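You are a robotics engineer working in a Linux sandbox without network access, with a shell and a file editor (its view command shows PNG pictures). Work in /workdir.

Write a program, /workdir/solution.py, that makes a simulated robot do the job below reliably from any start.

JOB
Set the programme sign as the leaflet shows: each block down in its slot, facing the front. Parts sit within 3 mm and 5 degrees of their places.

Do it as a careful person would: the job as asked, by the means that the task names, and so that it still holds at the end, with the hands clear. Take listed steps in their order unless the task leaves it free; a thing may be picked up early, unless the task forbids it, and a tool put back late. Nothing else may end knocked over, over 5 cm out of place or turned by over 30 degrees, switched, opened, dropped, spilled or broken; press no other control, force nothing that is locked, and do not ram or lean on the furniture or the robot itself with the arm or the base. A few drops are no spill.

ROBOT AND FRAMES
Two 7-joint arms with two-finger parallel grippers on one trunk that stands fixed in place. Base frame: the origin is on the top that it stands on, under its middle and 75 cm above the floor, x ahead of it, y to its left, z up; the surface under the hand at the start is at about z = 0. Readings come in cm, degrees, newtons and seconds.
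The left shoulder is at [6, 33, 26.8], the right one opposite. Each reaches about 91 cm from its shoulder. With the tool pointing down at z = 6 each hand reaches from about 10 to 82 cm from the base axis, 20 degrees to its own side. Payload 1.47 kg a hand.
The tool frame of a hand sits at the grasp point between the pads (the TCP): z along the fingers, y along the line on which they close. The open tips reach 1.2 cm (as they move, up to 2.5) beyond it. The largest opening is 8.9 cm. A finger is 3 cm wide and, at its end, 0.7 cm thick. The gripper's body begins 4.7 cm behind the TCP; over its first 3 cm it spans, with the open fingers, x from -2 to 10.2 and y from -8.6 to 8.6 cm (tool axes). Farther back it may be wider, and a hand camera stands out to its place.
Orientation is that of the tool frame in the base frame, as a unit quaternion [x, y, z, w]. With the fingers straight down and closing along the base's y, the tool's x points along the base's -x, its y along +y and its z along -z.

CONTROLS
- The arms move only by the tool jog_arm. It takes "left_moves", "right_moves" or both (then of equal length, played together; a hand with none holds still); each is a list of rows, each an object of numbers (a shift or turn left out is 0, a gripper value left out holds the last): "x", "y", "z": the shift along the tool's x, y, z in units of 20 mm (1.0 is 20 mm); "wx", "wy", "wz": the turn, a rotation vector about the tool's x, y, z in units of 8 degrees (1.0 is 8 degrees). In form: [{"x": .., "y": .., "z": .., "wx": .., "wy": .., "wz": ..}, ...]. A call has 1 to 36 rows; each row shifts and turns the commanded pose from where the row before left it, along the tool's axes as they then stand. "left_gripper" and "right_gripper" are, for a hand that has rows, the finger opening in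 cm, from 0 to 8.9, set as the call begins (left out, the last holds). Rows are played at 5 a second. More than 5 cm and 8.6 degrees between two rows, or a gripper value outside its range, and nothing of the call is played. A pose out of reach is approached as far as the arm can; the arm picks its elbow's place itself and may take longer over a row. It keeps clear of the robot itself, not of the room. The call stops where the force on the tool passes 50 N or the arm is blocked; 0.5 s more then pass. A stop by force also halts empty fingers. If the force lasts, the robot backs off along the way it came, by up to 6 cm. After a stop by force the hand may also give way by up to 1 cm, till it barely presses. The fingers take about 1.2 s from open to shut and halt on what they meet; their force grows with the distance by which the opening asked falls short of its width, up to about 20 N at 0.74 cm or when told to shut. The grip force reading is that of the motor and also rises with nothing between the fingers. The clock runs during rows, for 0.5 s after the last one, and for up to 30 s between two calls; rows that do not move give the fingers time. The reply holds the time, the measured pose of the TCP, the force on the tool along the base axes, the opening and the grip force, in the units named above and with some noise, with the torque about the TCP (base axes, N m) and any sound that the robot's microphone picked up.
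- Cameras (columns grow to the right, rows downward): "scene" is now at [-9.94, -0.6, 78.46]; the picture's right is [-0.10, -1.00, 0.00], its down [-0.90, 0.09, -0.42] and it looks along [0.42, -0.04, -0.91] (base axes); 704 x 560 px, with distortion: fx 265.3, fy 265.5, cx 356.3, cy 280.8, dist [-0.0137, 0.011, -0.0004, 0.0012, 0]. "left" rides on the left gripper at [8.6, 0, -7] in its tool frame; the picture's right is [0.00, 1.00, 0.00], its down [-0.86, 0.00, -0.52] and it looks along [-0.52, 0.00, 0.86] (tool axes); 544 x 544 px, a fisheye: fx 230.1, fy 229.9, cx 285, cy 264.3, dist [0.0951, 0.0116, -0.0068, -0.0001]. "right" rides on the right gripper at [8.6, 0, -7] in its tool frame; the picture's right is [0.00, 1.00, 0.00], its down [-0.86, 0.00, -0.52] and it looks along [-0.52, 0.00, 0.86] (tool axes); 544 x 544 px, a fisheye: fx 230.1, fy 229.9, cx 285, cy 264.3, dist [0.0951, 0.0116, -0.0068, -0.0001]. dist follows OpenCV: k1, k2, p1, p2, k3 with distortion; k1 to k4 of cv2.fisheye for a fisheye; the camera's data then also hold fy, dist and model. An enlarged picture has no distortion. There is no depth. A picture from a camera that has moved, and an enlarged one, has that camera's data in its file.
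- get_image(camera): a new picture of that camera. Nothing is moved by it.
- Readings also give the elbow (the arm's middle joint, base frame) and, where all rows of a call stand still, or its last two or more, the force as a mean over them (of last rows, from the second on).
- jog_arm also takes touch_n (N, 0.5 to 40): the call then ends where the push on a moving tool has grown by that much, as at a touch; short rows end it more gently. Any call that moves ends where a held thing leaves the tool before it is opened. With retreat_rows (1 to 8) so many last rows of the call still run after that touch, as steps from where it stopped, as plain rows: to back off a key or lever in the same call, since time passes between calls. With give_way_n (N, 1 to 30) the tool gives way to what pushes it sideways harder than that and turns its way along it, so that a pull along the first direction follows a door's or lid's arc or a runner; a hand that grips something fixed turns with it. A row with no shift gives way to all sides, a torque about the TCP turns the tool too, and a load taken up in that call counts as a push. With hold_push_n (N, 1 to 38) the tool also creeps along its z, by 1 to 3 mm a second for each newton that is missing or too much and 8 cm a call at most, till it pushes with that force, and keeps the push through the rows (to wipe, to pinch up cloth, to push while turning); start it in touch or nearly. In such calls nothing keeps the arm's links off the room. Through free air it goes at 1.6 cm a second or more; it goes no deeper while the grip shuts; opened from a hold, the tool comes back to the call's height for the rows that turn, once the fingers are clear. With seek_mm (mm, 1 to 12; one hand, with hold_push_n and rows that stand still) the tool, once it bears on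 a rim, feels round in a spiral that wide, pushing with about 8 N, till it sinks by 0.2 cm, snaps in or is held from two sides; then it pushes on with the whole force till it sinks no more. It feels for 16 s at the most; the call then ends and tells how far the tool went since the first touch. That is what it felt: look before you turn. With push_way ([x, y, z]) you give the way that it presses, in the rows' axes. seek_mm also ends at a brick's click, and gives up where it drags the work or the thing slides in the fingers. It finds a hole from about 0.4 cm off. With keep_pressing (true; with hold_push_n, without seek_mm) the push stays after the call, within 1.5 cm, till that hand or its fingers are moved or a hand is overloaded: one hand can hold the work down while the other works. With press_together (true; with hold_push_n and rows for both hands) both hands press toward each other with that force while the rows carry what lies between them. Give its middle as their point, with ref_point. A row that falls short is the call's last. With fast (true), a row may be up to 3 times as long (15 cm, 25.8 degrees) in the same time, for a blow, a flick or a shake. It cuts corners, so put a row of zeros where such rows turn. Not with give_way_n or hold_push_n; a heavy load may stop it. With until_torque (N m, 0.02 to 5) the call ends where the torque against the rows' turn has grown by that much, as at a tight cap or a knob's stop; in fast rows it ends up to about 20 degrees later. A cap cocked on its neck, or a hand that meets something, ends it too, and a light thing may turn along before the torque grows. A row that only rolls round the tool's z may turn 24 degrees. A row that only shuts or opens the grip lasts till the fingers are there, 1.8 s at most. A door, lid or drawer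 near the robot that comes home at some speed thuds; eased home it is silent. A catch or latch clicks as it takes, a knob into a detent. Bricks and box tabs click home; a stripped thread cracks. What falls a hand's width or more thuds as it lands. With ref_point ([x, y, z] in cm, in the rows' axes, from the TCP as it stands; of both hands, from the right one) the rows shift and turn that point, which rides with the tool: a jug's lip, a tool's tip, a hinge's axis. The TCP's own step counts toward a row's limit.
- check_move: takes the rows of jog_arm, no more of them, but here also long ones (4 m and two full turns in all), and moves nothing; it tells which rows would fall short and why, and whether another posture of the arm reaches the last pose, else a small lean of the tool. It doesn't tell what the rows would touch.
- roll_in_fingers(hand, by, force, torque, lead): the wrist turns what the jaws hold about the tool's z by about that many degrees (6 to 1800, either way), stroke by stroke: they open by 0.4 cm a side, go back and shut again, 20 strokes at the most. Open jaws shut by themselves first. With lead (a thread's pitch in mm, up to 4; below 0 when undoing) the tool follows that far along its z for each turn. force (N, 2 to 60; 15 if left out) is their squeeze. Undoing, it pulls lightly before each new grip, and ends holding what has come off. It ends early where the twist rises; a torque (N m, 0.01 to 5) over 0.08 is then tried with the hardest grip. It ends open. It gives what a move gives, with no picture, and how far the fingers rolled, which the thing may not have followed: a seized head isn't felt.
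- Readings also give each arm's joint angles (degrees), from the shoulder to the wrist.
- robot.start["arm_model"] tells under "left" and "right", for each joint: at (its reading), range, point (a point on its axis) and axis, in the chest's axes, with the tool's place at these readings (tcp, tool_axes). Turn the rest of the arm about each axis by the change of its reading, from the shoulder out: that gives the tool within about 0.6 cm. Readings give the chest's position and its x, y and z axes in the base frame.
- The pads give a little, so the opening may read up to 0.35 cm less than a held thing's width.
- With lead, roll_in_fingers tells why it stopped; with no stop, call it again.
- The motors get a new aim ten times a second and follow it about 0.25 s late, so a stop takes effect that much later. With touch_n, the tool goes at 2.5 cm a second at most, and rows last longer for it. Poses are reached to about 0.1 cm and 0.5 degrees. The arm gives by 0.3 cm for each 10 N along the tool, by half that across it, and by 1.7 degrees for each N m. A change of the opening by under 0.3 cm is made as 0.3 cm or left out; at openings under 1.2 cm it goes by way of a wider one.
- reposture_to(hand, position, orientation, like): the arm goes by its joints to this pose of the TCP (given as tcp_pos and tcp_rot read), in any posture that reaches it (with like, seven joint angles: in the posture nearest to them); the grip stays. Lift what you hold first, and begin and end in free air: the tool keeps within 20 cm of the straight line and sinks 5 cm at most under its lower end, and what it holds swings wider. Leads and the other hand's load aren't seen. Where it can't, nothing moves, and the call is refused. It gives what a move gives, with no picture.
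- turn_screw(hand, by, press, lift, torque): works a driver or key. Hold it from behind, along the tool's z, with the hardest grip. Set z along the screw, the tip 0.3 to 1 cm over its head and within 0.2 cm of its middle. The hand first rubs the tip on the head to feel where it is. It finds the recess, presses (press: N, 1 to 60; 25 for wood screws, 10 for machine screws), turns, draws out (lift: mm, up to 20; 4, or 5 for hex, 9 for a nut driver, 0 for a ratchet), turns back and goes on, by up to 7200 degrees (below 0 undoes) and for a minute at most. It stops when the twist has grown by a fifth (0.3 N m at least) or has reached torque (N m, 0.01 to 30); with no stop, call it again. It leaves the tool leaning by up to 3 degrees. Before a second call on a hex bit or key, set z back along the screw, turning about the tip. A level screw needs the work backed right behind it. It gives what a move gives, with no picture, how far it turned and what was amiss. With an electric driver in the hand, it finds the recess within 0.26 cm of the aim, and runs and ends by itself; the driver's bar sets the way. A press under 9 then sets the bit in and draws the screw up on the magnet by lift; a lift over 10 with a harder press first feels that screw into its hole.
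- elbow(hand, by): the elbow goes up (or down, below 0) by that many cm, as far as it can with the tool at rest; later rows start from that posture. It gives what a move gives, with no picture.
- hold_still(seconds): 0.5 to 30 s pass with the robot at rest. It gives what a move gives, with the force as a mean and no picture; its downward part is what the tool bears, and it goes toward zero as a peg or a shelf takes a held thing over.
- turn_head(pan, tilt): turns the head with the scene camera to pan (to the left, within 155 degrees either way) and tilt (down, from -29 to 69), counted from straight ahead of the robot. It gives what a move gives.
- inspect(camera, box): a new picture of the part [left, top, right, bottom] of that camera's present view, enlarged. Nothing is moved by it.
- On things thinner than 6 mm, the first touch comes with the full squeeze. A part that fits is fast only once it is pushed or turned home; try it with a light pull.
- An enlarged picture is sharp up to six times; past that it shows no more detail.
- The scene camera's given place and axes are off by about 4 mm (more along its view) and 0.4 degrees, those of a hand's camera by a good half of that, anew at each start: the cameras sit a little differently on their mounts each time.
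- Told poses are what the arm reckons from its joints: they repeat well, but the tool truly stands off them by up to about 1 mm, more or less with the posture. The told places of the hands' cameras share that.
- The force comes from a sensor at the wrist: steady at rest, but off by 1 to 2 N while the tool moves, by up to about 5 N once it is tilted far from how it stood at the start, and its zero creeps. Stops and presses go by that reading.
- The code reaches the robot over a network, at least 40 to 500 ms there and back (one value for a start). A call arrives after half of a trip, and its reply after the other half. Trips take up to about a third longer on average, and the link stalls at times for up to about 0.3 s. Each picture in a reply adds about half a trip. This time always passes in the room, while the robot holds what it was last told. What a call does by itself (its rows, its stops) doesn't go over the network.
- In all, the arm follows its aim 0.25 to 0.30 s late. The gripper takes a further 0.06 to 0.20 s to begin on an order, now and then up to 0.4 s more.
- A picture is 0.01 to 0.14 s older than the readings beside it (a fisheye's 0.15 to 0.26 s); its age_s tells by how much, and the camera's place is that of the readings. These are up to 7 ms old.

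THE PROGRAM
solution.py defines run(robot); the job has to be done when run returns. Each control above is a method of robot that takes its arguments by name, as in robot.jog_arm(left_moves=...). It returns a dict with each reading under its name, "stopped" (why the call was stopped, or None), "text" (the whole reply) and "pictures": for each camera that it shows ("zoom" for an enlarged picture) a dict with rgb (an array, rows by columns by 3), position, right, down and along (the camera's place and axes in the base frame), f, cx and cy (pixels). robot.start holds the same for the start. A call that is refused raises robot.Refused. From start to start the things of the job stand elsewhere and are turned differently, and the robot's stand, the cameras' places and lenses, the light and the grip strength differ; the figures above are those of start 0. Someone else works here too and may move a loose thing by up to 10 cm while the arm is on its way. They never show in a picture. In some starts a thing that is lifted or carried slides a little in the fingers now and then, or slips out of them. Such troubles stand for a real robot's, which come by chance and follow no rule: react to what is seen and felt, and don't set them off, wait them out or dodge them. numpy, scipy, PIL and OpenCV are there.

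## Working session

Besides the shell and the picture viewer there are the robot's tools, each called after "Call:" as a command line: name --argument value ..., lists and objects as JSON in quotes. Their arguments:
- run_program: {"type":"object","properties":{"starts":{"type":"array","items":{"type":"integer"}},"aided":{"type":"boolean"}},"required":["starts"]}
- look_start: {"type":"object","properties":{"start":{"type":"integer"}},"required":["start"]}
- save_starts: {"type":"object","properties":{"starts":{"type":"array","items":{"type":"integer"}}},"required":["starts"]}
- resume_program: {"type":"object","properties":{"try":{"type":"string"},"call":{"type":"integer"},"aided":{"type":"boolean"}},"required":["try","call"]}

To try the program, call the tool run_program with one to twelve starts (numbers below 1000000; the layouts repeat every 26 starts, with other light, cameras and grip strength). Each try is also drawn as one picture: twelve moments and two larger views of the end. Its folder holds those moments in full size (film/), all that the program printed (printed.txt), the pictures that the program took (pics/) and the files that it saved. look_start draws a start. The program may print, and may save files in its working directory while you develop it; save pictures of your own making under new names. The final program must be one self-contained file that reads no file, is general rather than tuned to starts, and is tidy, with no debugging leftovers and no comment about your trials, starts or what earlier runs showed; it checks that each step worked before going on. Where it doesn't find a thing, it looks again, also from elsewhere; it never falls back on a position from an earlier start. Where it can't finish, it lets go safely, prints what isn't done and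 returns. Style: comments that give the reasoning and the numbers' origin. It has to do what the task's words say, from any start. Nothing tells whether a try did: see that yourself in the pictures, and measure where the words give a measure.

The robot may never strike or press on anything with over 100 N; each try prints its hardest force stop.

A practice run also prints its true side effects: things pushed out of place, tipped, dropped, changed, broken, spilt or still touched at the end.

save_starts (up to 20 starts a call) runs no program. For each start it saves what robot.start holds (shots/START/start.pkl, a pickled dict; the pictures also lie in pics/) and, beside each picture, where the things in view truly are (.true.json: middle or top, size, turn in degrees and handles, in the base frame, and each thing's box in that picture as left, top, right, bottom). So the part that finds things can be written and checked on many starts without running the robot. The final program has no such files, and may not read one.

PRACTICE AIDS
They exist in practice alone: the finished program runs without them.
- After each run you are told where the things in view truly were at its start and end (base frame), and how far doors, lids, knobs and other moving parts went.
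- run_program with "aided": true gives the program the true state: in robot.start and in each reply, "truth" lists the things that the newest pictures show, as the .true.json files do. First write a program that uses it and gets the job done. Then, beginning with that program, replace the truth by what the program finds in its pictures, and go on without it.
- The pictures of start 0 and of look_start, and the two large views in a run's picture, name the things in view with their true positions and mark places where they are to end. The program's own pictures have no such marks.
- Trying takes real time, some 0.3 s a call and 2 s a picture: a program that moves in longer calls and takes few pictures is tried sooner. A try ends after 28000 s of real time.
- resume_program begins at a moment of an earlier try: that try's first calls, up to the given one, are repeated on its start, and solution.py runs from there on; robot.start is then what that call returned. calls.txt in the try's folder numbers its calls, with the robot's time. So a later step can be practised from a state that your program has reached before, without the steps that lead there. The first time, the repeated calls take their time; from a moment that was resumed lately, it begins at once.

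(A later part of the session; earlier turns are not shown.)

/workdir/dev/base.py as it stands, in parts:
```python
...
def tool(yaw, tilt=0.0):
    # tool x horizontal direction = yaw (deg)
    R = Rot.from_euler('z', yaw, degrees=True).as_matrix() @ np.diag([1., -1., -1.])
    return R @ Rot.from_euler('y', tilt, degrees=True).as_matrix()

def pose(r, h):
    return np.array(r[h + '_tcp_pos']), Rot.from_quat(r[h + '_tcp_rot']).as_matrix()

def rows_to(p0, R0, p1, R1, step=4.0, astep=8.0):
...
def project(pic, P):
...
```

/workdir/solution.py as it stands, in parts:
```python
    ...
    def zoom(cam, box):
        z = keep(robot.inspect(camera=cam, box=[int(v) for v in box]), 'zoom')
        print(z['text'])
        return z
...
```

```bash
cd /workdir; ls runs/005_start1 runs/005_start1/pics; python3 -c "
import cv2,numpy as np
d='runs/005_start1/pics/'
import glob
f=sorted(glob.glob(d+'*zoom.png'))
ims=[cv2.imread(x) for x in f[:4]]
cv2.imwrite('dev/a.png',np.vstack([np.hstack(ims[:2]),np.hstack(ims[2:])]))
cv2.imwrite('dev/b.png',np.hstack([cv2.imread(d+'008_left.png'),cv2.imread(f[4])]))
"; cat runs/005_start1/pics/*zoom.json
```

```text
runs/005_start1:
calls.txt
film
film.png
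log.pkl
pics
printed.txt
solution.py

runs/005_start1/pics:
000_left.json
000_left.png
000_right.json
000_right.png
000_scene.json
000_scene.png
002_scene.json
002_scene.png
003_zoom.json
003_zoom.png
004_zoom.json
004_zoom.png
005_zoom.json
005_zoom.png
006_zoom.json
006_zoom.png
008_left.json
008_left.png
009_zoom.json
009_zoom.png
{"position": [-9.77, 0.35, 78.59], "right": [0.0568, -0.9984, 0.0], "down": [-0.8976, -0.0511, -0.4379], "along": [0.4372, 0.0249, -0.899], "f": 1012.4, "cx": 312.0, "cy": 555.9, "age_s": 0.069}{"position": [-9.77, 0.35, 78.59], "right": [0.0568, -0.9984, 0.0], "down": [-0.8976, -0.0511, -0.4379], "along": [0.4372, 0.0249, -0.899], "f": 1393.9, "cx": 314.1, "cy": 236.5, "age_s": 0.082}{"position": [-9.77, 0.35, 78.59], "right": [0.0568, -0.9984, 0.0], "down": [-0.8976, -0.0511, -0.4379], "along": [0.4372, 0.0249, -0.899], "f": 1849.4, "cx": 974.0, "cy": 338.6, "age_s": 0.094}{"position": [-9.77, 0.35, 78.59], "right": [0.0568, -0.9984, 0.0], "down": [-0.8976, -0.0511, -0.4379], "along": [0.4372, 0.0249, -0.899], "f": 1858.2, "cx": -367.1, "cy": 268.3, "age_s": 0.097}{"position": [19.43, 31.16, 26.95], "right": [0.0006, 1.0, 0.0012], "down": [0.855, -0.0011, 0.5186], "along": [0.5186, 0.0007, -0.855], "f": 269.6, "cx": 271.8, "cy": 471.2, "age_s": 0.236}
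```

View /workdir/dev/a.png

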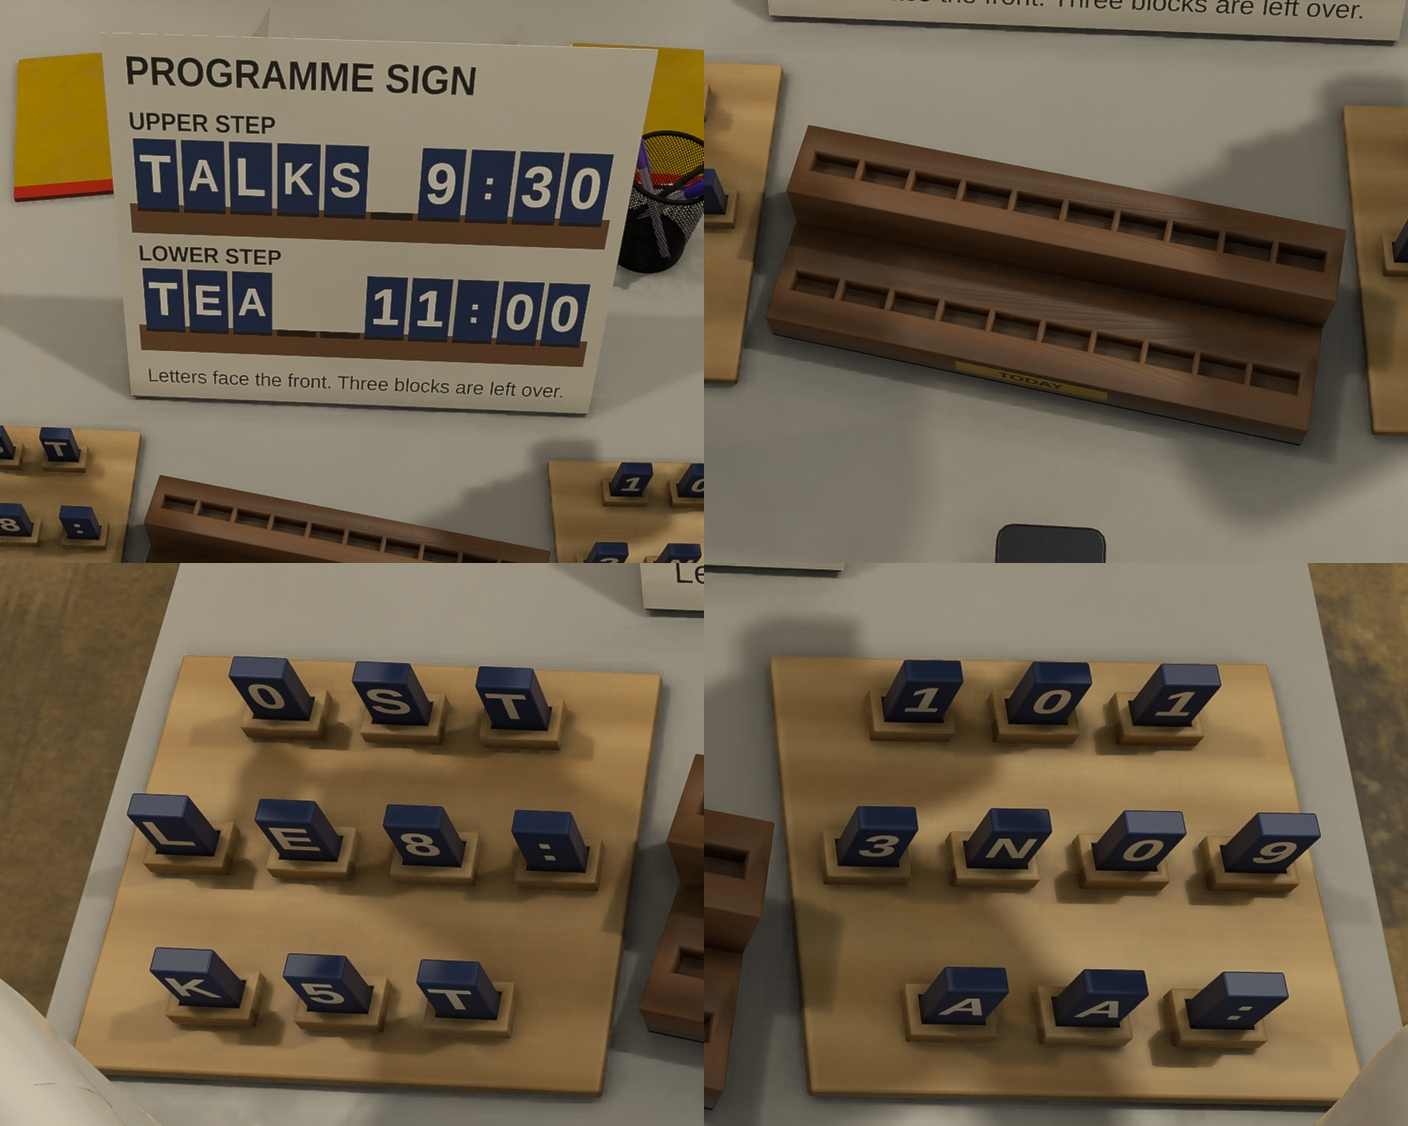

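View /workdir/dev/b.png

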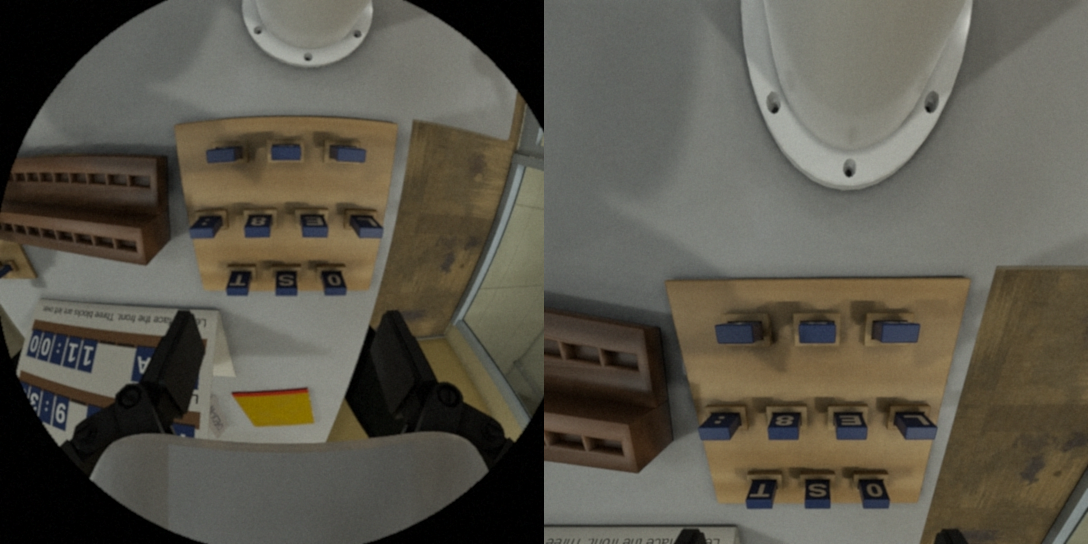

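View /workdir/runs/005_start1/film.png

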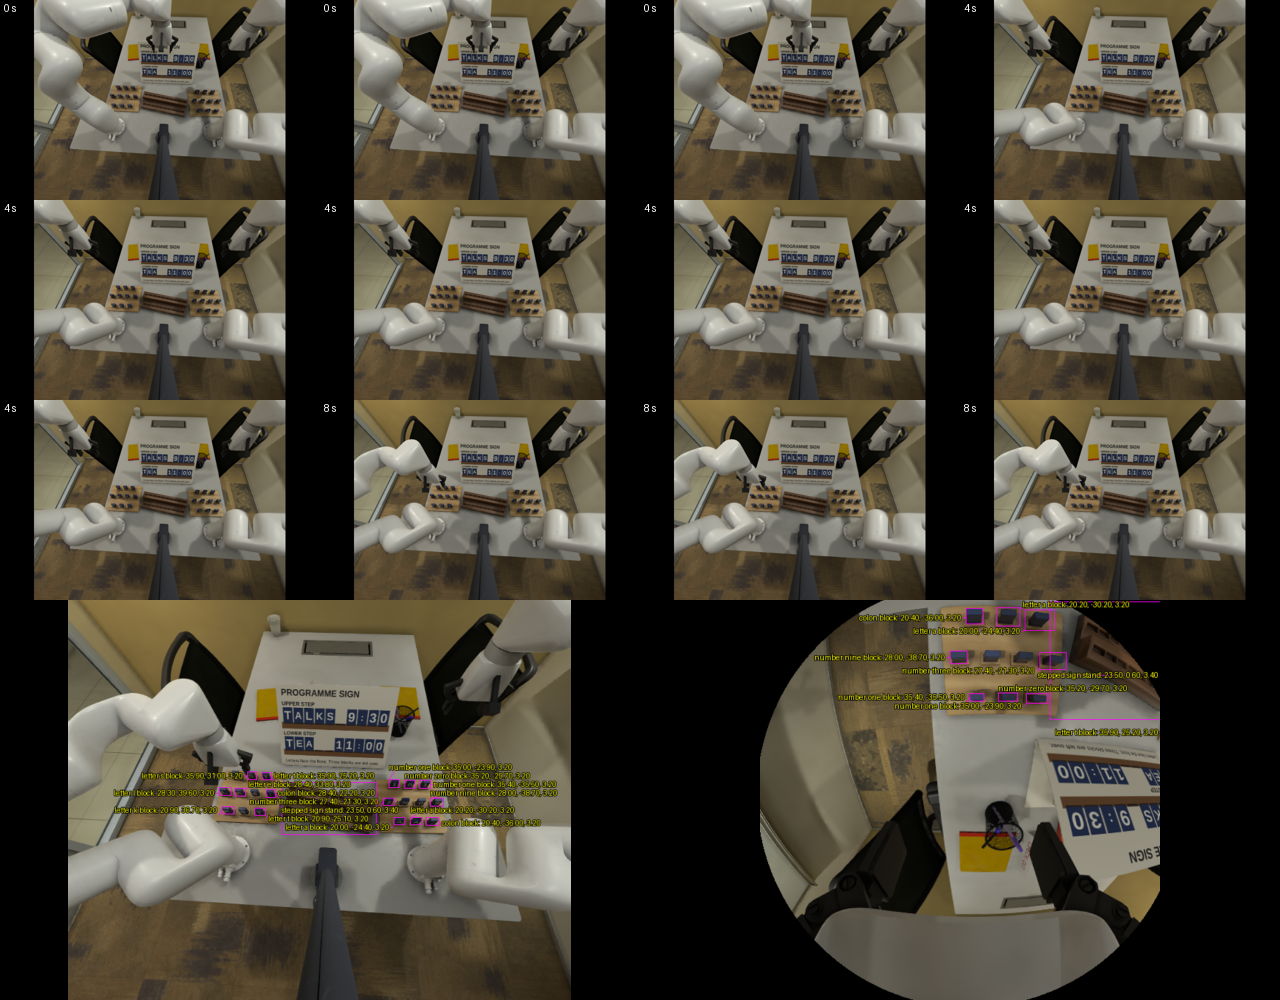

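```bash
cd /workdir; cat >> dev/base.py <<'E'

class Chain:
    def __init__(self, start, h):
        m = start['arm_model'][h]
        self.q0 = np.array(m['at']); self.rng = np.array(m['range'])
        C = np.array(start['chest axes']).T; c = np.array(start['chest position'])
        self.pt = np.array(m['point']) @ C.T + c; self.ax = np.array(m['axis']) @ C.T
        self.ax /= np.linalg.norm(self.ax, axis=1)[:, None]
        self.tcp = C @ np.array(m['tcp']) + c; self.R = C @ np.array(m['tool_axes']).T
    def fk(self, q):
        R, t = np.eye(3), np.zeros(3); pts = []; axs = []
        for a, p, d in zip(self.ax, self.pt, np.radians(np.asarray(q) - self.q0)):
            pts.append(R @ p + t); axs.append(R @ a)
            Q = Rot.from_rotvec(a * d).as_matrix()
            R, t = R @ Q, R @ (p - Q @ p) + t
        return R @ self.tcp + t, R @ self.R, np.array(pts), np.array(axs)
    def ik(self, p, R, q, free=(0, 1, 3, 4, 5, 6)):
        q = np.array(q, float); free = list(free)
        for _ in range(100):
            p1, R1, pts, axs = self.fk(q)
            e = np.r_[p - p1, 30 * Rot.from_matrix(R @ R1.T).as_rotvec()]
            if np.linalg.norm(e) < 1e-3: break
            J = np.r_[np.cross(axs, p1 - pts).T, 30 * axs.T][:, free]
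            d = np.linalg.solve(J.T @ J + 1.0 * np.eye(len(free)), J.T @ e)
            q[free] += np.degrees(d * min(1, 0.3 / np.abs(d).max()))
        return q, np.linalg.norm(e)
E
cat > dev/t1.py <<'E'
import sys; sys.path.insert(0,'dev')
from base import *
np.set_printoptions(precision=1,suppress=True)
st=pickle.load(open('shots/1/start.pkl','rb'))
for h,s in (('left',1),('right',-1)):
    c=Chain(st,h)
    for P,yaw in (([33,s*55,34],s*180),([33,s*55,34],s*90),([17,s*33,5],90),([17,s*33,14],90),([22,s*33,5],90),([37,s*33,5],90),([9,0,8],0),([25,-s*25,10],0)):
        az=np.degrees(np.arctan2(P[1]-s*33,P[0]-6))
        q7=((yaw-az+180)%360-180)*s
        q,e=c.ik(np.array(P,float),tool(yaw),[-s*az,-20,0,120,0,80,q7])
        print(h,P,yaw,q,round(e,3),c.fk(q)[2][3],c.fk(q)[2][4])
E
python3 dev/t1.py
```

```text
left [33, 55, 34] 180 [-39.2 -25.3   0.  122.9  -0.   82.4 140.8] 0.0 [-0.  28.1 55.6] [27.1 50.2 58.7]
left [33, 55, 34] 90 [-39.2 -25.3   0.  122.9  -0.   82.4  50.8] 0.0 [-0.  28.1 55.6] [27.1 50.2 58.7]
left [17, 33, 5] 90 [  -0.  -138.8    0.   202.9    0.   116.7   90. ] 0.713 [-17.2  33.    8.2] [10.2 33.  30.1]
left [17, 33, 14] 90 [ -0.  -99.6   0.  183.1   0.   96.6  90. ] 0.0 [-23.8  33.   27.1] [ 9.4 33.  38.7]
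left [22, 33, 5] 90 [ -0.  -59.7   0.  190.4  -0.   49.4  90. ] 0.0 [-16.6  33.   46.1] [14.4 33.  29.7]
left [37, 33, 5] 90 [ -0.   -8.6   0.  161.4  -0.   27.3  90. ] 0.0 [ 6.8 33.  56.6] [29.4 33.  29.7]
left [9, 0, 8] 0 [ 84.8 -10.6   0.  156.2  -0.   34.4  84.8] 0.0 [ 6.  33.2 56.6] [ 8.3  7.6 32.7]
left [25, -25, 10] 0 [71.9 34.5  0.  90.5 -0.  55.  71.9] 0.001 [12.5 13.1 48. ] [ 22.6 -17.8  34.7]
right [33, -55, 34] -180 [-39.2 -25.3   0.  122.9   0.   82.4 140.8] 0.0 [ -0.  -28.1  55.6] [ 27.1 -50.2  58.7]
right [33, -55, 34] -90 [-39.2 -25.3   0.  122.9   0.   82.4  50.8] 0.0 [ -0.  -28.1  55.5] [ 27.1 -50.2  58.7]
right [17, -33, 5] 90 [  -0.  -138.6    0.   202.9    0.   116.5  -90.1] 0.706 [-17.3 -33.    8.3] [ 10.2 -33.   30.1]
right [17, -33, 14] 90 [ -0.  -99.6   0.  183.1   0.   96.4 -90.1] 0.0 [-23.8 -33.   27.1] [  9.4 -33.   38.7]
right [22, -33, 5] 90 [ -0.  -59.6   0.  190.4   0.   49.2 -90. ] 0.0 [-16.6 -33.   46.2] [ 14.4 -33.   29.7]
right [37, -33, 5] 90 [ -0.   -8.6   0.  161.3   0.   27.3 -90. ] 0.0 [  6.8 -33.   56.6] [ 29.4 -33.   29.7]
right [9, 0, 8] 0 [ 84.8 -10.5   0.  156.2   0.   34.4  84.8] 0.0 [  6.  -33.2  56.6] [ 8.3 -7.6 32.7]
right [25, 25, 10] 0 [71.9 34.5  0.  90.5 -0.  55.  71.9] 0.001 [ 12.5 -13.1  48. ] [22.6 17.8 34.7]
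```

```bash
cd /workdir; cat > dev/common.py <<'E'

class X:
    def __init__(self, robot):
        self.robot = robot; self.r = robot.start; self.log = []
        self.truth = robot.start.get('truth')
    def keep(self, r, tag):
        self.log.append((tag, r))
        if 'left_tcp_pos' in r: self.r = r
        if r.get('truth'): self.truth = r['truth']
        return r
    def say(self, h, tag=''):
        r = self.r
        print(tag, 't', r['t'], r[h + '_tcp_pos'], r[h + '_tcp_rot'], 'F', r[h + '_wrist_force'], 'M', r[h + '_moment'], 'w', r[h + '_grip_width'], r[h + '_grasp_force'], 'q', r[h + '_joint angles'], r['stopped'], {k: v for k, v in r.items() if k not in self.robot.start and 'allow' not in k})
    def go(self, h, p, R, step=4.0, settle=0, **kw):
        p0, R0 = pose(self.r, h)
        self.keep(self.robot.jog_arm(**{h + '_moves': rows_to(p0, R0, np.array(p, float), R, step) + [{'x': 0}] * settle}, **kw), 'go')
        self.say(h, 'go %s' % np.round(p, 2))
    def repo(self, h, p, R, like=None):
        kw = {} if like is None else {'like': [float(v) for v in like]}
        try:
            self.keep(self.robot.reposture_to(hand=h, position=[float(v) for v in p], orientation=[float(v) for v in Rot.from_matrix(R).as_quat()], **kw), 'repo')
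            self.say(h, 'repo'); return True
        except self.robot.Refused as e:
            print('refused', e); return False
    def check(self, h, poses):
        p0, R0 = pose(self.r, h); rows = []
        for p, R in poses:
            p = np.array(p, float)
            rows += rows_to(p0, R0, p, R, 1000, 1000); p0, R0 = p, R
        return self.robot.check_move(**{h + '_moves': rows})
    def img(self, cam):
        self.last = self.keep(self.robot.get_image(camera=cam), 'img')['pictures'][cam]
        return self.last
    def zoom(self, cam, box):
        return self.keep(self.robot.inspect(camera=cam, box=[int(v) for v in box]), 'zoom')['pictures']['zoom']
    def handcam(self, h):
        st = self.robot.start; pic = dict(st['pictures'][h]); p0, R0 = pose(st, h); p, R = pose(self.r, h)
        D = R @ R0.T
        pic['position'] = D @ (pic['position'] - p0) + p
        for k in ('right', 'down', 'along'): pic[k] = D @ pic[k]
        return pic
    def zoom_at(self, cam, P, w):
        pic = self.robot.start['pictures']['scene'] if cam == 'scene' else self.handcam(cam)
        c = project(pic, P); k = .8 if cam == 'scene' else 1
        return self.zoom(cam, [c[0] - w, c[1] - w * k, c[0] + w, c[1] + w * k])
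    def park(self):
        for h, s in (('left', 1), ('right', -1)):
            self.repo(h, [33, s * 55, 34], tool(s * 90), [-39.2, -25.3, 0, 122.9, 0, 82.4, 50.8])
    def save(self):
        pickle.dump(self.log, open('log.pkl', 'wb'))
E
cat dev/base.py dev/common.py > solution.py; cat >> solution.py <<'E'

def run(robot):
    x = X(robot)
    x.park()
    x.img('scene')
    T = x.truth
    L = np.mean([t['centre'] for t in T if 'block' in t['name'] and t['centre'][1] > T[0]['centre'][1]], 0)
    Rr = np.mean([t['centre'] for t in T if 'block' in t['name'] and t['centre'][1] < T[0]['centre'][1]], 0)
    for P in (L, Rr): x.zoom_at('scene', P, 62)
    x.zoom_at('scene', T[0]['centre'], 80)
    x.zoom_at('scene', [T[0]['centre'][0] + 28, T[0]['centre'][1], 10], 110)
    if abs(T[0]['yaw'] + 92) < .5:
        for grip in (8.9, 2.6):
            x.go('left', [33, 55, 34], tool(90), left_gripper=grip, settle=5)
            for px in (24, 22, 20, 18, 16.5):
                for yaw in (90, -90, 0):
                    R = tool(yaw)
                    c = x.check('left', [([30, 40, 25], R), ([px, 31.3, 13], R), ([px, 31.3, 5], R)])
                    print(grip, px, yaw, repr(c['text']))
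            print(c)
    x.save()
E
```

```text
(no output)
```

Call:
run_program --starts '[24,4,16,18]' --aided true

```text
start 24: the program ran to its end; ended at 12 s after 39 calls; force stops 0; side effects: none; picture: runs/006_start24/film.png
truly, at the start (base frame, cm): stepped sign stand middle [24.4, -5.3, 3.4], turned -92.0 degrees; letter t block middle [16.6, 19.7, 3.2], turned -91.0 degrees; letter a block middle [17.3, -36.0, 3.2], turned -87.0 degrees; letter l block middle [24.3, 34.1, 3.2], turned -91.0 degrees; letter k block middle [16.7, 31.3, 3.2], turned -91.0 degrees; letter s block middle [31.7, 25.3, 3.2], turned -91.0 degrees; number nine block middle [25.3, -44.3, 3.2], turned -87.0 degrees; colon block middle [17.6, -41.8, 3.2], turned -87.0 degrees; number three block middle [26.3, -27.1, 3.2], turned 89.0 degrees; number zero block middle [32.3, -35.3, 3.2], turned -87.0 degrees; letter t block middle [31.6, 19.5, 3.2], turned -91.0 degrees; letter e block middle [24.2, 28.3, 3.2], turned -91.0 degrees; letter a block middle [17.1, -30.2, 3.2], turned -87.0 degrees; number one block middle [32.1, -29.5, 3.2], turned -87.0 degrees; number one block middle [32.6, -41.1, 3.2], turned -87.0 degrees; colon block middle [24.0, 16.7, 3.2], turned -91.0 degrees
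truly, at the end (base frame, cm): stepped sign stand middle [24.4, -5.3, 3.4], turned -92.0 degrees; letter t block middle [16.6, 19.7, 3.2], turned -91.0 degrees; letter a block middle [17.3, -36.0, 3.2], turned -87.0 degrees; letter l block middle [24.3, 34.1, 3.2], turned -91.0 degrees; letter k block middle [16.7, 31.3, 3.2], turned -91.0 degrees; letter s block middle [31.7, 25.3, 3.2], turned -91.0 degrees; number nine block middle [25.3, -44.3, 3.2], turned -87.0 degrees; colon block middle [17.6, -41.8, 3.2], turned -87.0 degrees; number three block middle [26.3, -27.1, 3.2], turned 89.0 degrees; number zero block middle [32.3, -35.3, 3.2], turned -87.0 degrees; letter t block middle [31.6, 19.5, 3.2], turned -91.0 degrees; letter e block middle [24.2, 28.3, 3.2], turned -91.0 degrees; letter a block middle [17.1, -30.2, 3.2], turned -87.0 degrees; number one block middle [32.1, -29.5, 3.2], turned -87.0 degrees; number one block middle [32.6, -41.1, 3.2], turned -87.0 degrees; colon block middle [24.0, 16.7, 3.2], turned -91.0 degrees
ld fall short: row 2, 3 (row 2: the arm would meet the robot's body; short by 3.0 cm and 0.0 degrees; no clear posture reaches the last pose from here)", 'left hand would fall short': "row 2, 3 (row 2: the arm would meet the robot's body; short by 3.0 cm and 0.0 degrees; no clear posture reaches the last pose from here)", 'truth': [{'name': 'stepped sign stand', 'centre': [24.4, -5.3, 3.4], 'size': [32.0, 11.0, 6.8], 'yaw': -92.0, 'tilt': 0, 'foot_top_z': [0.0, 6.8]}, {'name': 'letter t block', 'centre': [16.6, 19.7, 3.2], 'size': [2.6, 1.2, 4.6], 'yaw': -91.0, 'tilt': 0, 'foot_top_z': [0.9, 5.5]}, {'name': 'letter a block', 'centre': [17.3, -36.0, 3.2], 'size': [2.6, 1.2, 4.6], 'yaw': -87.0, 'tilt': 0, 'foot_top_z': [0.9, 5.5]},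 {'name': 'letter l block', 'centre': [24.3, 34.1, 3.2], 'size': [2.6, 1.2, 4.6], 'yaw': -91.0, 'tilt': 0, 'foot_top_z': [0.9, 5.5]}, {'name': 'letter k block', 'centre': [16.7, 31.3, 3.2], 'size': [2.6, 1.2, 4.6], 'yaw': -91.0, 'tilt': 0, 'foot_top_z': [0.9, 5.5]}, {'name': 'letter s block', 'centre': [31.7, 25.3, 3.2], 'size': [2.6, 1.2, 4.6], 'yaw': -91.0, 'tilt': 0, 'foot_top_z': [0.9, 5.5]}, {'name': 'number nine block', 'centre': [25.3, -44.3, 3.2], 'size': [2.6, 1.2, 4.6], 'yaw': -87.0, 'tilt': 0, 'foot_top_z': [0.9, 5.5]}, {'name': 'colon block', 'centre': [17.6, -41.8, 3.2], 'size': [2.6, 1.2, 4.6], 'yaw': -87.0, 'tilt': 0, 'foot_top_z': [0.9, 5.5]}, {'name': 'number three block', 'centre': [26.3, -27.1, 3.2], 'size': [2.6, 1.2, 4.6], 'yaw': 89.0, 'tilt': 0, 'foot_top_z': [0.9, 5.5]}, {'name': 'number zero block', 'centre': [32.3, -35.3, 3.2], 'size': [2.6, 1.2, 4.6], 'yaw': -87.0, 'tilt': 0, 'foot_top_z': [0.9, 5.5]}, {'name': 'letter t block', 'centre': [31.6, 19.5, 3.2], 'size': [2.6, 1.2, 4.6], 'yaw': -91.0, 'tilt': 0, 'foot_top_z': [0.9, 5.5]}, {'name': 'letter e block', 'centre': [24.2, 28.3, 3.2], 'size': [2.6, 1.2, 4.6], 'yaw': -91.0, 'tilt': 0, 'foot_top_z': [0.9, 5.5]}, {'name': 'letter a block', 'centre': [17.1, -30.2, 3.2], 'size': [2.6, 1.2, 4.6], 'yaw': -87.0, 'tilt': 0, 'foot_top_z': [0.9, 5.5]}, {'name': 'number one block', 'centre': [32.1, -29.5, 3.2], 'size': [2.6, 1.2, 4.6], 'yaw': -87.0, 'tilt': 0, 'foot_top_z': [0.9, 5.5]}, {'name': 'number one block', 'centre': [32.6, -41.1, 3.2], 'size': [2.6, 1.2, 4.6], 'yaw': -87.0, 'tilt': 0, 'foot_top_z': [0.9, 5.5]}, {'name': 'colon block', 'centre': [24.0, 16.7, 3.2], 'size': [2.6, 1.2, 4.6], 'yaw': -91.0, 'tilt': 0, 'foot_top_z': [0.9, 5.5]}], 'pictures': {}}

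start 4: the program ran to its end; ended at 8 s after 7 calls; force stops 0; side effects: none; picture: runs/006_start4/film.png
truly, at the start (base frame, cm): stepped sign stand middle [24.6, -4.7, 3.4], turned -76.0 degrees; letter t block middle [21.8, 20.7, 3.2], turned -90.0 degrees; letter a block middle [22.0, -36.2, 3.2], turned -90.0 degrees; letter l block middle [29.3, 35.2, 3.2], turned -90.0 degrees; letter k block middle [21.8, 32.3, 3.2], turned -90.0 degrees; letter s block middle [36.8, 26.4, 3.2], turned -90.0 degrees; number nine block middle [27.6, -45.5, 3.2], turned -91.0 degrees; colon block middle [22.0, -42.0, 3.2], turned -90.0 degrees; number three block middle [29.5, -27.5, 3.2], turned -90.0 degrees; number zero block middle [37.0, -36.2, 3.2], turned -90.0 degrees; letter t block middle [36.8, 20.6, 3.2], turned -90.0 degrees; letter e block middle [29.3, 29.4, 3.2], turned -90.0 degrees; letter a block middle [22.0, -30.4, 3.2], turned -90.0 degrees; number one block middle [37.0, -30.4, 3.2], turned -90.0 degrees; number one block middle [37.0, -42.0, 3.2], turned -90.0 degrees; colon block middle [29.3, 17.8, 3.2], turned -90.0 degrees
truly, at the end (base frame, cm): stepped sign stand middle [24.6, -4.7, 3.4], turned -76.0 degrees; letter t block middle [21.8, 20.7, 3.2], turned -90.0 degrees; letter a block middle [22.0, -36.2, 3.2], turned -90.0 degrees; letter l block middle [29.3, 35.2, 3.2], turned -90.0 degrees; letter k block middle [21.8, 32.3, 3.2], turned -90.0 degrees; letter s block middle [36.8, 26.4, 3.2], turned -90.0 degrees; number nine block middle [27.6, -45.5, 3.2], turned -91.0 degrees; colon block middle [22.0, -42.0, 3.2], turned -90.0 degrees; number three block middle [29.5, -27.5, 3.2], turned -90.0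 degrees; number zero block middle [37.0, -36.2, 3.2], turned -90.0 degrees; letter t block middle [36.8, 20.6, 3.2], turned -90.0 degrees; letter e block middle [29.3, 29.4, 3.2], turned -90.0 degrees; letter a block middle [22.0, -30.4, 3.2], turned -90.0 degrees; number one block middle [37.0, -30.4, 3.2], turned -90.0 degrees; number one block middle [37.0, -42.0, 3.2], turned -90.0 degrees; colon block middle [29.3, 17.8, 3.2], turned -90.0 degrees
repo t 4.6 [32.94, 55.01, 33.96] [0.706, 0.708, 0.0, 0.001] F [0.0, -0.2, 0.1] M [0.02, 0.02, 0.0] w 8.87 0.0 q [-38.4, -25.4, -0.7, 123.0, -0.2, 82.3, 51.2] None {}
repo t 7.3 [32.99, -54.98, 34.0] [0.708, -0.706, -0.001, 0.001] F [0.1, 0.0, 0.2] M [0.01, 0.01, 0.0] w 8.87 0.0 q [-39.2, -25.2, 0.0, 122.8, 0.0, 82.5, 50.6] None {}

start 16: the program ran to its end; ended at 10 s after 7 calls; force stops 0; side effects: none; picture: runs/006_start16/film.png
truly, at the start (base frame, cm): stepped sign stand middle [23.8, -0.5, 3.4], turned 163.0 degrees; letter t block middle [22.7, 23.0, 3.2], turned -84.0 degrees; letter a block middle [21.7, -30.7, 3.2], turned -81.0 degrees; letter l block middle [28.8, 38.2, 3.2], turned -84.0 degrees; letter k block middle [21.6, 34.6, 3.2], turned -84.0 degrees; letter s block middle [37.1, 30.3, 3.2], turned -84.0 degrees; number nine block middle [30.5, -38.1, 3.2], turned -81.0 degrees; colon block middle [22.7, -36.4, 3.2], turned -81.0 degrees; number three block middle [27.8, -20.9, 3.2], turned -81.0 degrees; number zero block middle [36.6, -28.4, 3.2], turned -81.0 degrees; letter t block middle [37.7, 24.5, 3.2], turned -84.0 degrees; letter e block middle [29.3, 32.4, 3.2], turned -84.0 degrees; letter a block middle [20.8, -25.0, 3.2], turned -81.0 degrees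; number one block middle [33.4, -21.3, 3.2], turned -95.0 degrees; number one block middle [37.5, -34.1, 3.2], turned -81.0 degrees; colon block middle [30.5, 20.9, 3.2], turned -84.0 degrees
truly, at the end (base frame, cm): stepped sign stand middle [23.8, -0.5, 3.4], turned 163.0 degrees; letter t block middle [22.7, 23.0, 3.2], turned -84.0 degrees; letter a block middle [21.7, -30.7, 3.2], turned -81.0 degrees; letter l block middle [28.8, 38.2, 3.2], turned -84.0 degrees; letter k block middle [21.6, 34.6, 3.2], turned -84.0 degrees; letter s block middle [37.1, 30.3, 3.2], turned -84.0 degrees; number nine block middle [30.5, -38.1, 3.2], turned -81.0 degrees; colon block middle [22.7, -36.4, 3.2], turned -81.0 degrees; number three block middle [27.8, -20.9, 3.2], turned -81.0 degrees; number zero block middle [36.6, -28.4, 3.2], turned -81.0 degrees; letter t block middle [37.7, 24.5, 3.2], turned -84.0 degrees; letter e block middle [29.3, 32.4, 3.2], turned -84.0 degrees; letter a block middle [20.8, -25.0, 3.2], turned -81.0 degrees; number one block middle [33.4, -21.3, 3.2], turned -95.0 degrees; number one block middle [37.5, -34.1, 3.2], turned -81.0 degrees; colon block middle [30.5, 20.9, 3.2], turned -84.0 degrees
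repo t 4.8 [32.98, 55.01, 33.99] [0.708, 0.706, 0.0, 0.0] F [0.2, -0.1, -0.2] M [0.01, 0.04, 0.0] w 8.89 0.1 q [-39.7, -25.3, 0.4, 122.9, 0.2, 82.3, 50.5] None {}
repo t 9.5 [32.97, -55.05, 34.01] [0.708, -0.706, 0.001, -0.001] F [0.0, 0.2, 0.3] M [-0.03, 0.0, -0.01] w 8.89 0.0 q [-38.7, -25.3, -0.5, 123.0, -0.1, 82.2, 50.7] None {}

start 18: the program ran to its end; ended at 8 s after 7 calls; force stops 0; side effects: none; picture: runs/006_start18/film.png
truly, at the start (base frame, cm): stepped sign stand middle [24.0, 0.9, 3.4], turned -150.0 degrees; letter t block middle [21.3, 24.7, 3.2], turned -92.0 degrees; letter a block middle [20.3, -29.7, 3.2], turned -94.0 degrees; letter l block middle [29.2, 39.0, 3.2], turned -92.0 degrees; letter k block middle [21.7, 36.3, 3.2], turned -92.0 degrees; letter s block middle [36.5, 30.1, 3.2], turned -92.0 degrees; number nine block middle [27.2, -38.9, 3.2], turned -94.0 degrees; colon block middle [19.9, -35.5, 3.2], turned -94.0 degrees; number three block middle [30.5, -19.7, 3.2], turned 115.0 degrees; number zero block middle [35.3, -30.8, 3.2], turned -94.0 degrees; letter t block middle [36.3, 24.3, 3.2], turned -92.0 degrees; letter e block middle [29.1, 33.2, 3.2], turned -92.0 degrees; letter a block middle [20.7, -23.9, 3.2], turned -94.0 degrees; number one block middle [35.7, -25.0, 3.2], turned -94.0 degrees; number one block middle [34.9, -36.5, 3.2], turned -94.0 degrees; colon block middle [28.7, 21.6, 3.2], turned -92.0 degrees
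truly, at the end (base frame, cm): stepped sign stand middle [24.0, 0.9, 3.4], turned -150.0 degrees; letter t block middle [21.3, 24.7, 3.2], turned -92.0 degrees; letter a block middle [20.3, -29.7, 3.2], turned -94.0 degrees; letter l block middle [29.2, 39.0, 3.2], turned -92.0 degrees; letter k block middle [21.7, 36.3, 3.2], turned -92.0 degrees; letter s block middle [36.5, 30.1, 3.2], turned -92.0 degrees; number nine block middle [27.2, -38.9, 3.2], turned -94.0 degrees; colon block middle [19.9, -35.5, 3.2], turned -94.0 degrees; number three block middle [30.5, -19.7, 3.2], turned 115.0 degrees; number zero block middle [35.3, -30.8, 3.2], turned -94.0 degrees; letter t block middle [36.3, 24.3, 3.2], turned -92.0 degrees; letter e block middle [29.1, 33.2, 3.2], turned -92.0 degrees; letter a block middle [20.7, -23.9, 3.2], turned -94.0 degrees; number one block middle [35.7, -25.0, 3.2], turned -94.0 degrees; number one block middle [34.9, -36.5, 3.2], turned -94.0 degrees; colon block middle [28.7, 21.6, 3.2], turned -92.0 degrees
repo t 4.5 [32.96, 55.04, 33.99] [0.708, 0.707, 0.001, 0.002] F [0.1, -0.3, 0.4] M [0.04, 0.02, 0.0] w 8.88 0.0 q [-38.2, -25.3, -0.9, 122.9, -0.2, 82.3, 50.9] None {}
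repo t 7.3 [32.98, -55.04, 34.01] [-0.706, 0.708, -0.002, 0.0] F [0.2, 0.0, -0.1] M [0.0, 0.03, 0.0] w 8.88 0.0 q [-40.2, -25.5, 0.7, 123.1, 0.3, 82.1, 50.6] None {}
```

```bash
cd /workdir; grep -v "^{" runs/006_start24/printed.txt | cut -c1-260 | sed 's/left hand would fall short//; s/the arm would meet the robot.s body/BODY/g'; cat > dev/mont.py <<'E'
import sys,cv2,numpy as np
out,cols=sys.argv[1],int(sys.argv[2]); sc=float(sys.argv[3])
ims=[cv2.imread(f) for f in sys.argv[4:]]
ims=[cv2.resize(i,None,fx=sc,fy=sc,interpolation=cv2.INTER_AREA if sc<1 else cv2.INTER_CUBIC) for i in ims]
H=max(i.shape[0] for i in ims);W=max(i.shape[1] for i in ims)
ims=[np.pad(i,((0,H-i.shape[0]),(0,W-i.shape[1]),(0,0))) for i in ims]
while len(ims)%cols: ims.append(np.zeros_like(ims[0]))
cv2.imwrite(out,np.vstack([np.hstack(ims[i:i+cols]) for i in range(0,len(ims),cols)]))
E
python3 dev/mont.py dev/a.png 2 1 runs/006_start{24,4,16,18}/pics/005_zoom.png
```

```text
repo t 4.3 [32.95, 55.01, 34.02] [0.707, 0.707, 0.0, 0.002] F [-0.2, -0.2, 0.1] M [0.04, -0.03, 0.01] w 8.87 0.1 q [-38.3, -25.3, -0.8, 122.9, -0.1, 82.3, 50.9] None {}
repo t 6.2 [33.0, -54.96, 33.97] [-0.707, 0.707, 0.001, -0.001] F [-0.6, 0.0, -0.1] M [0.0, -0.1, 0.0] w 8.87 0.1 q [-39.9, -25.1, 0.7, 122.8, 0.1, 82.5, 50.8] None {}
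go [33 55 34] t 8.4 [32.97, 55.01, 34.0] [0.707, 0.708, 0.001, -0.001] F [-0.1, -0.1, -0.1] M [0.03, 0.0, 0.01] w 8.87 0.1 q [-38.4, -25.3, -0.6, 122.9, -0.3, 82.4, 51.2] None {'left_mean force': [-0.07, -0.15, -0.05], 'right_mean force': [-0.6, 0.01, -0.11]}
8.9 24 90 'every row is in reach'
8.9 24 -90 ': row 2, 3 (row 2: joint 2, 7 at its end (1 is at the shoulder); short by 12.2 cm and 0.0 degrees; another posture of the arm reaches the last pose)'
8.9 24 0 'every row is in reach'
8.9 22 90 ': row 3 (row 3: joint 2, 4 at its end (1 is at the shoulder); short by 1.1 cm and 0.0 degrees; another posture of the arm reaches the last pose)'
8.9 22 -90 ': row 2, 3 (row 2: joint 2, 7 at its end (1 is at the shoulder); short by 12.7 cm and 0.0 degrees; another posture of the arm reaches the last pose)'
8.9 22 0 ': row 3 (row 3: joint 2, 4 at its end (1 is at the shoulder); short by 1.1 cm and 0.0 degrees; another posture of the arm reaches the last pose)'
8.9 20 90 ": row 2, 3 (row 2: BODY; short by 2.2 cm and 0.0 degrees; no clear posture reaches the last pose from here; it does with the tool turned by [0.0, 30.0, 0.0] degrees about the base axes)"
8.9 20 -90 ': row 2, 3 (row 2: joint 2, 7 at its end (1 is at the shoulder); short by 13.4 cm and 0.0 degrees; no clear posture reaches the last pose from here; it does with the tool turned by [0.0, 30.0, 0.0] degrees about the base a
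8.9 20 0 ': row 3 (row 3: joint 2, 4 at its end (1 is at the shoulder); short by 4.6 cm and 0.0 degrees; another posture of the arm reaches the last pose)'
8.9 18 90 ": row 2, 3 (row 2: BODY; short by 4.3 cm and 0.0 degrees; no clear posture reaches the last pose from here)"
8.9 18 -90 ": row 2, 3 (row 2: BODY; short by 14.9 cm and 0.0 degrees; no clear posture reaches the last pose from here)"
8.9 18 0 ": row 2, 3 (row 2: BODY; short by 1.3 cm and 0.0 degrees; no clear posture reaches the last pose from here; it does with the tool turned by [-11.0, 11.0, 0.0] degrees about the base axes)"
8.9 16.5 90 ": row 2, 3 (row 2: BODY; short by 5.6 cm and 0.0 degrees; no clear posture reaches the last pose from here)"
8.9 16.5 -90 ": row 2, 3 (row 2: BODY; short by 15.9 cm and 0.0 degrees; no clear posture reaches the last pose from here)"
8.9 16.5 0 ": row 2, 3 (row 2: BODY; short by 2.9 cm and 0.0 degrees; no clear posture reaches the last pose from here; it does with the tool turned by [-21.0, 21.0, 0.0] degrees about the base axes)"
go [33 55 34] t 10.9 [33.09, 55.03, 33.99] [0.707, 0.708, 0.0, 0.0] F [0.1, -0.4, -0.1] M [0.06, 0.01, 0.0] w 2.64 0.0 q [-38.3, -25.1, -0.6, 122.8, -0.3, 82.3, 51.3] None {'left_mean force': [-0.02, -0.27, -0.03], 'right_mean force': [-0.62, 0.02, -0.1]}
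2.6 24 90 'every row is in reach'
2.6 24 -90 ': row 2, 3 (row 2: joint 2, 7 at its end (1 is at the shoulder); short by 12.1 cm and 0.0 degrees; another posture of the arm reaches the last pose)'
2.6 24 0 'every row is in reach'
2.6 22 90 ': row 3 (row 3: joint 2, 4 at its end (1 is at the shoulder); short by 1.6 cm and 0.0 degrees; another posture of the arm reaches the last pose)'
2.6 22 -90 ': row 2, 3 (row 2: joint 2, 7 at its end (1 is at the shoulder); short by 12.6 cm and 0.0 degrees; another posture of the arm reaches the last pose)'
2.6 22 0 ': row 3 (row 3: joint 2, 4 at its end (1 is at the shoulder); short by 1.6 cm and 0.0 degrees; another posture of the arm reaches the last pose)'
2.6 20 90 ': row 3 (row 3: joint 2, 4 at its end (1 is at the shoulder); short by 4.7 cm and 0.0 degrees; no clear posture reaches the last pose from here; it does with the tool turned by [0.0, 15.0, 0.0] degrees about the base axes)'
2.6 20 -90 ': row 2, 3 (row 2: joint 2, 7 at its end (1 is at the shoulder); short by 13.1 cm and 0.0 degrees; no clear posture reaches the last pose from here; it does with the tool turned by [-11.0, 11.0, 0.0] degrees about the base
2.6 20 0 ': row 3 (row 3: joint 2, 4 at its end (1 is at the shoulder); short by 4.7 cm and 0.0 degrees; another posture of the arm reaches the last pose)'
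2.6 18 90 ": row 2, 3 (row 2: BODY; short by 2.2 cm and 0.0 degrees; no clear posture reaches the last pose from here; it does with the tool turned by [0.0, 30.0, 0.0] degrees about the base axes)"
2.6 18 -90 ': row 2, 3 (row 2: joint 2, 7 at its end (1 is at the shoulder); short by 13.6 cm and 0.0 degrees; no clear posture reaches the last pose from here; it does with the tool turned by [-21.0, 21.0, 0.0] degrees about the base
2.6 18 0 ": row 2, 3 (row 2: BODY; short by 1.5 cm and 0.0 degrees; no clear posture reaches the last pose from here; it does with the tool turned by [-11.0, 11.0, 0.0] degrees about the base axes)"
2.6 16.5 90 ": row 2, 3 (row 2: BODY; short by 4.3 cm and 0.0 degrees; no clear posture reaches the last pose from here)"
2.6 16.5 -90 ": row 2, 3 (row 2: BODY; short by 14.8 cm and 0.0 degrees; no clear posture reaches the last pose from here)"
2.6 16.5 0 ": row 2, 3 (row 2: BODY; short by 3.0 cm and 0.0 degrees; no clear posture reaches the last pose from here)"
```

View /workdir/dev/a.png

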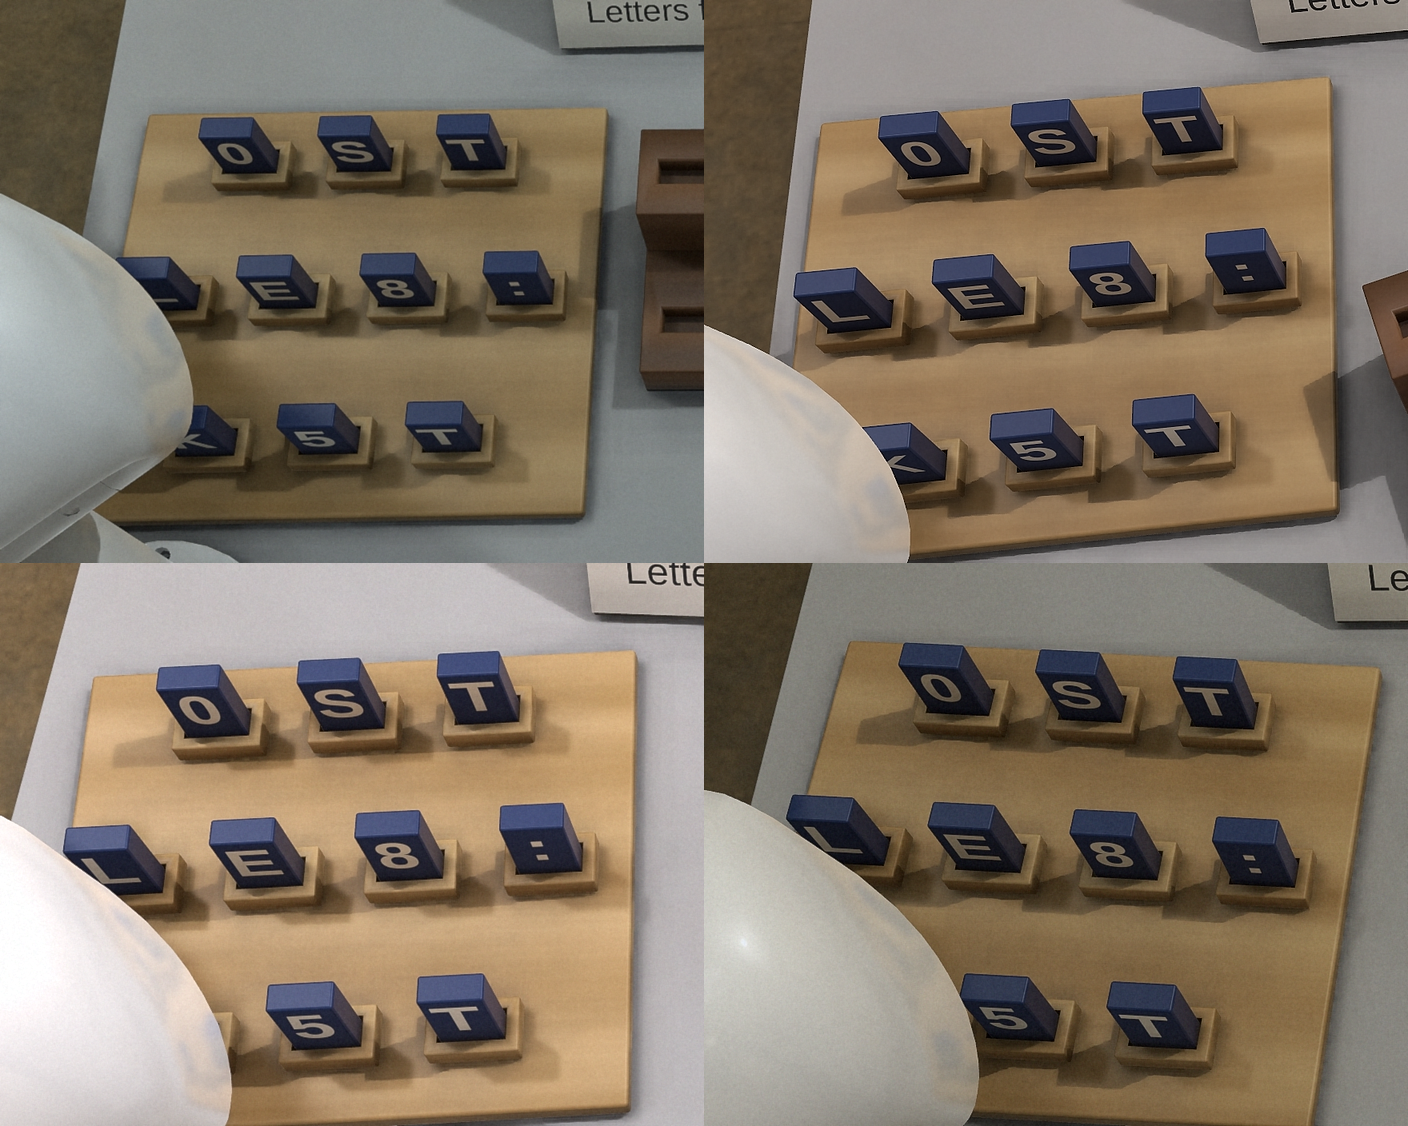

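```bash
cd /workdir; python3 dev/mont.py dev/a.png 2 0.8 runs/006_start{24,4,16,18}/pics/005_zoom.png; ls runs/006_start4/pics | grep png | tr '\n' ' '; python3 dev/mont.py dev/a.png 2 0.9 $(for s in 24 4 16 18; do ls runs/006_start$s/pics/*zoom.png | sed -n 2p; done); python3 dev/mont.py dev/b.png 2 1 runs/006_start{24,18}/pics/003_scene.png
```

```text
000_left.png 000_right.png 000_scene.png 004_scene.png 005_zoom.png 006_zoom.png 007_zoom.png 008_zoom.png [ WARN:0@0.006] global loadsave.cpp:275 findDecoder imread_('runs/006_start24/pics/003_scene.png'): can't open/read file: check file path/integrity
[ WARN:0@0.006] global loadsave.cpp:275 findDecoder imread_('runs/006_start18/pics/003_scene.png'): can't open/read file: check file path/integrity
Traceback (most recent call last):
  File "/workdir/dev/mont.py", line 4, in <module>
    ims=[cv2.resize(i,None,fx=sc,fy=sc,interpolation=cv2.INTER_AREA if sc<1 else cv2.INTER_CUBIC) for i in ims]
         ~~~~~~~~~~^^^^^^^^^^^^^^^^^^^^^^^^^^^^^^^^^^^^^^^^^^^^^^^^^^^^^^^^^^^^^^^^^^^^^^^^^^^^^^
cv2.error: OpenCV(4.12.0) /io/opencv/modules/imgproc/src/resize.cpp:4208: error: (-215:Assertion failed) !ssize.empty() in function 'resize'
```

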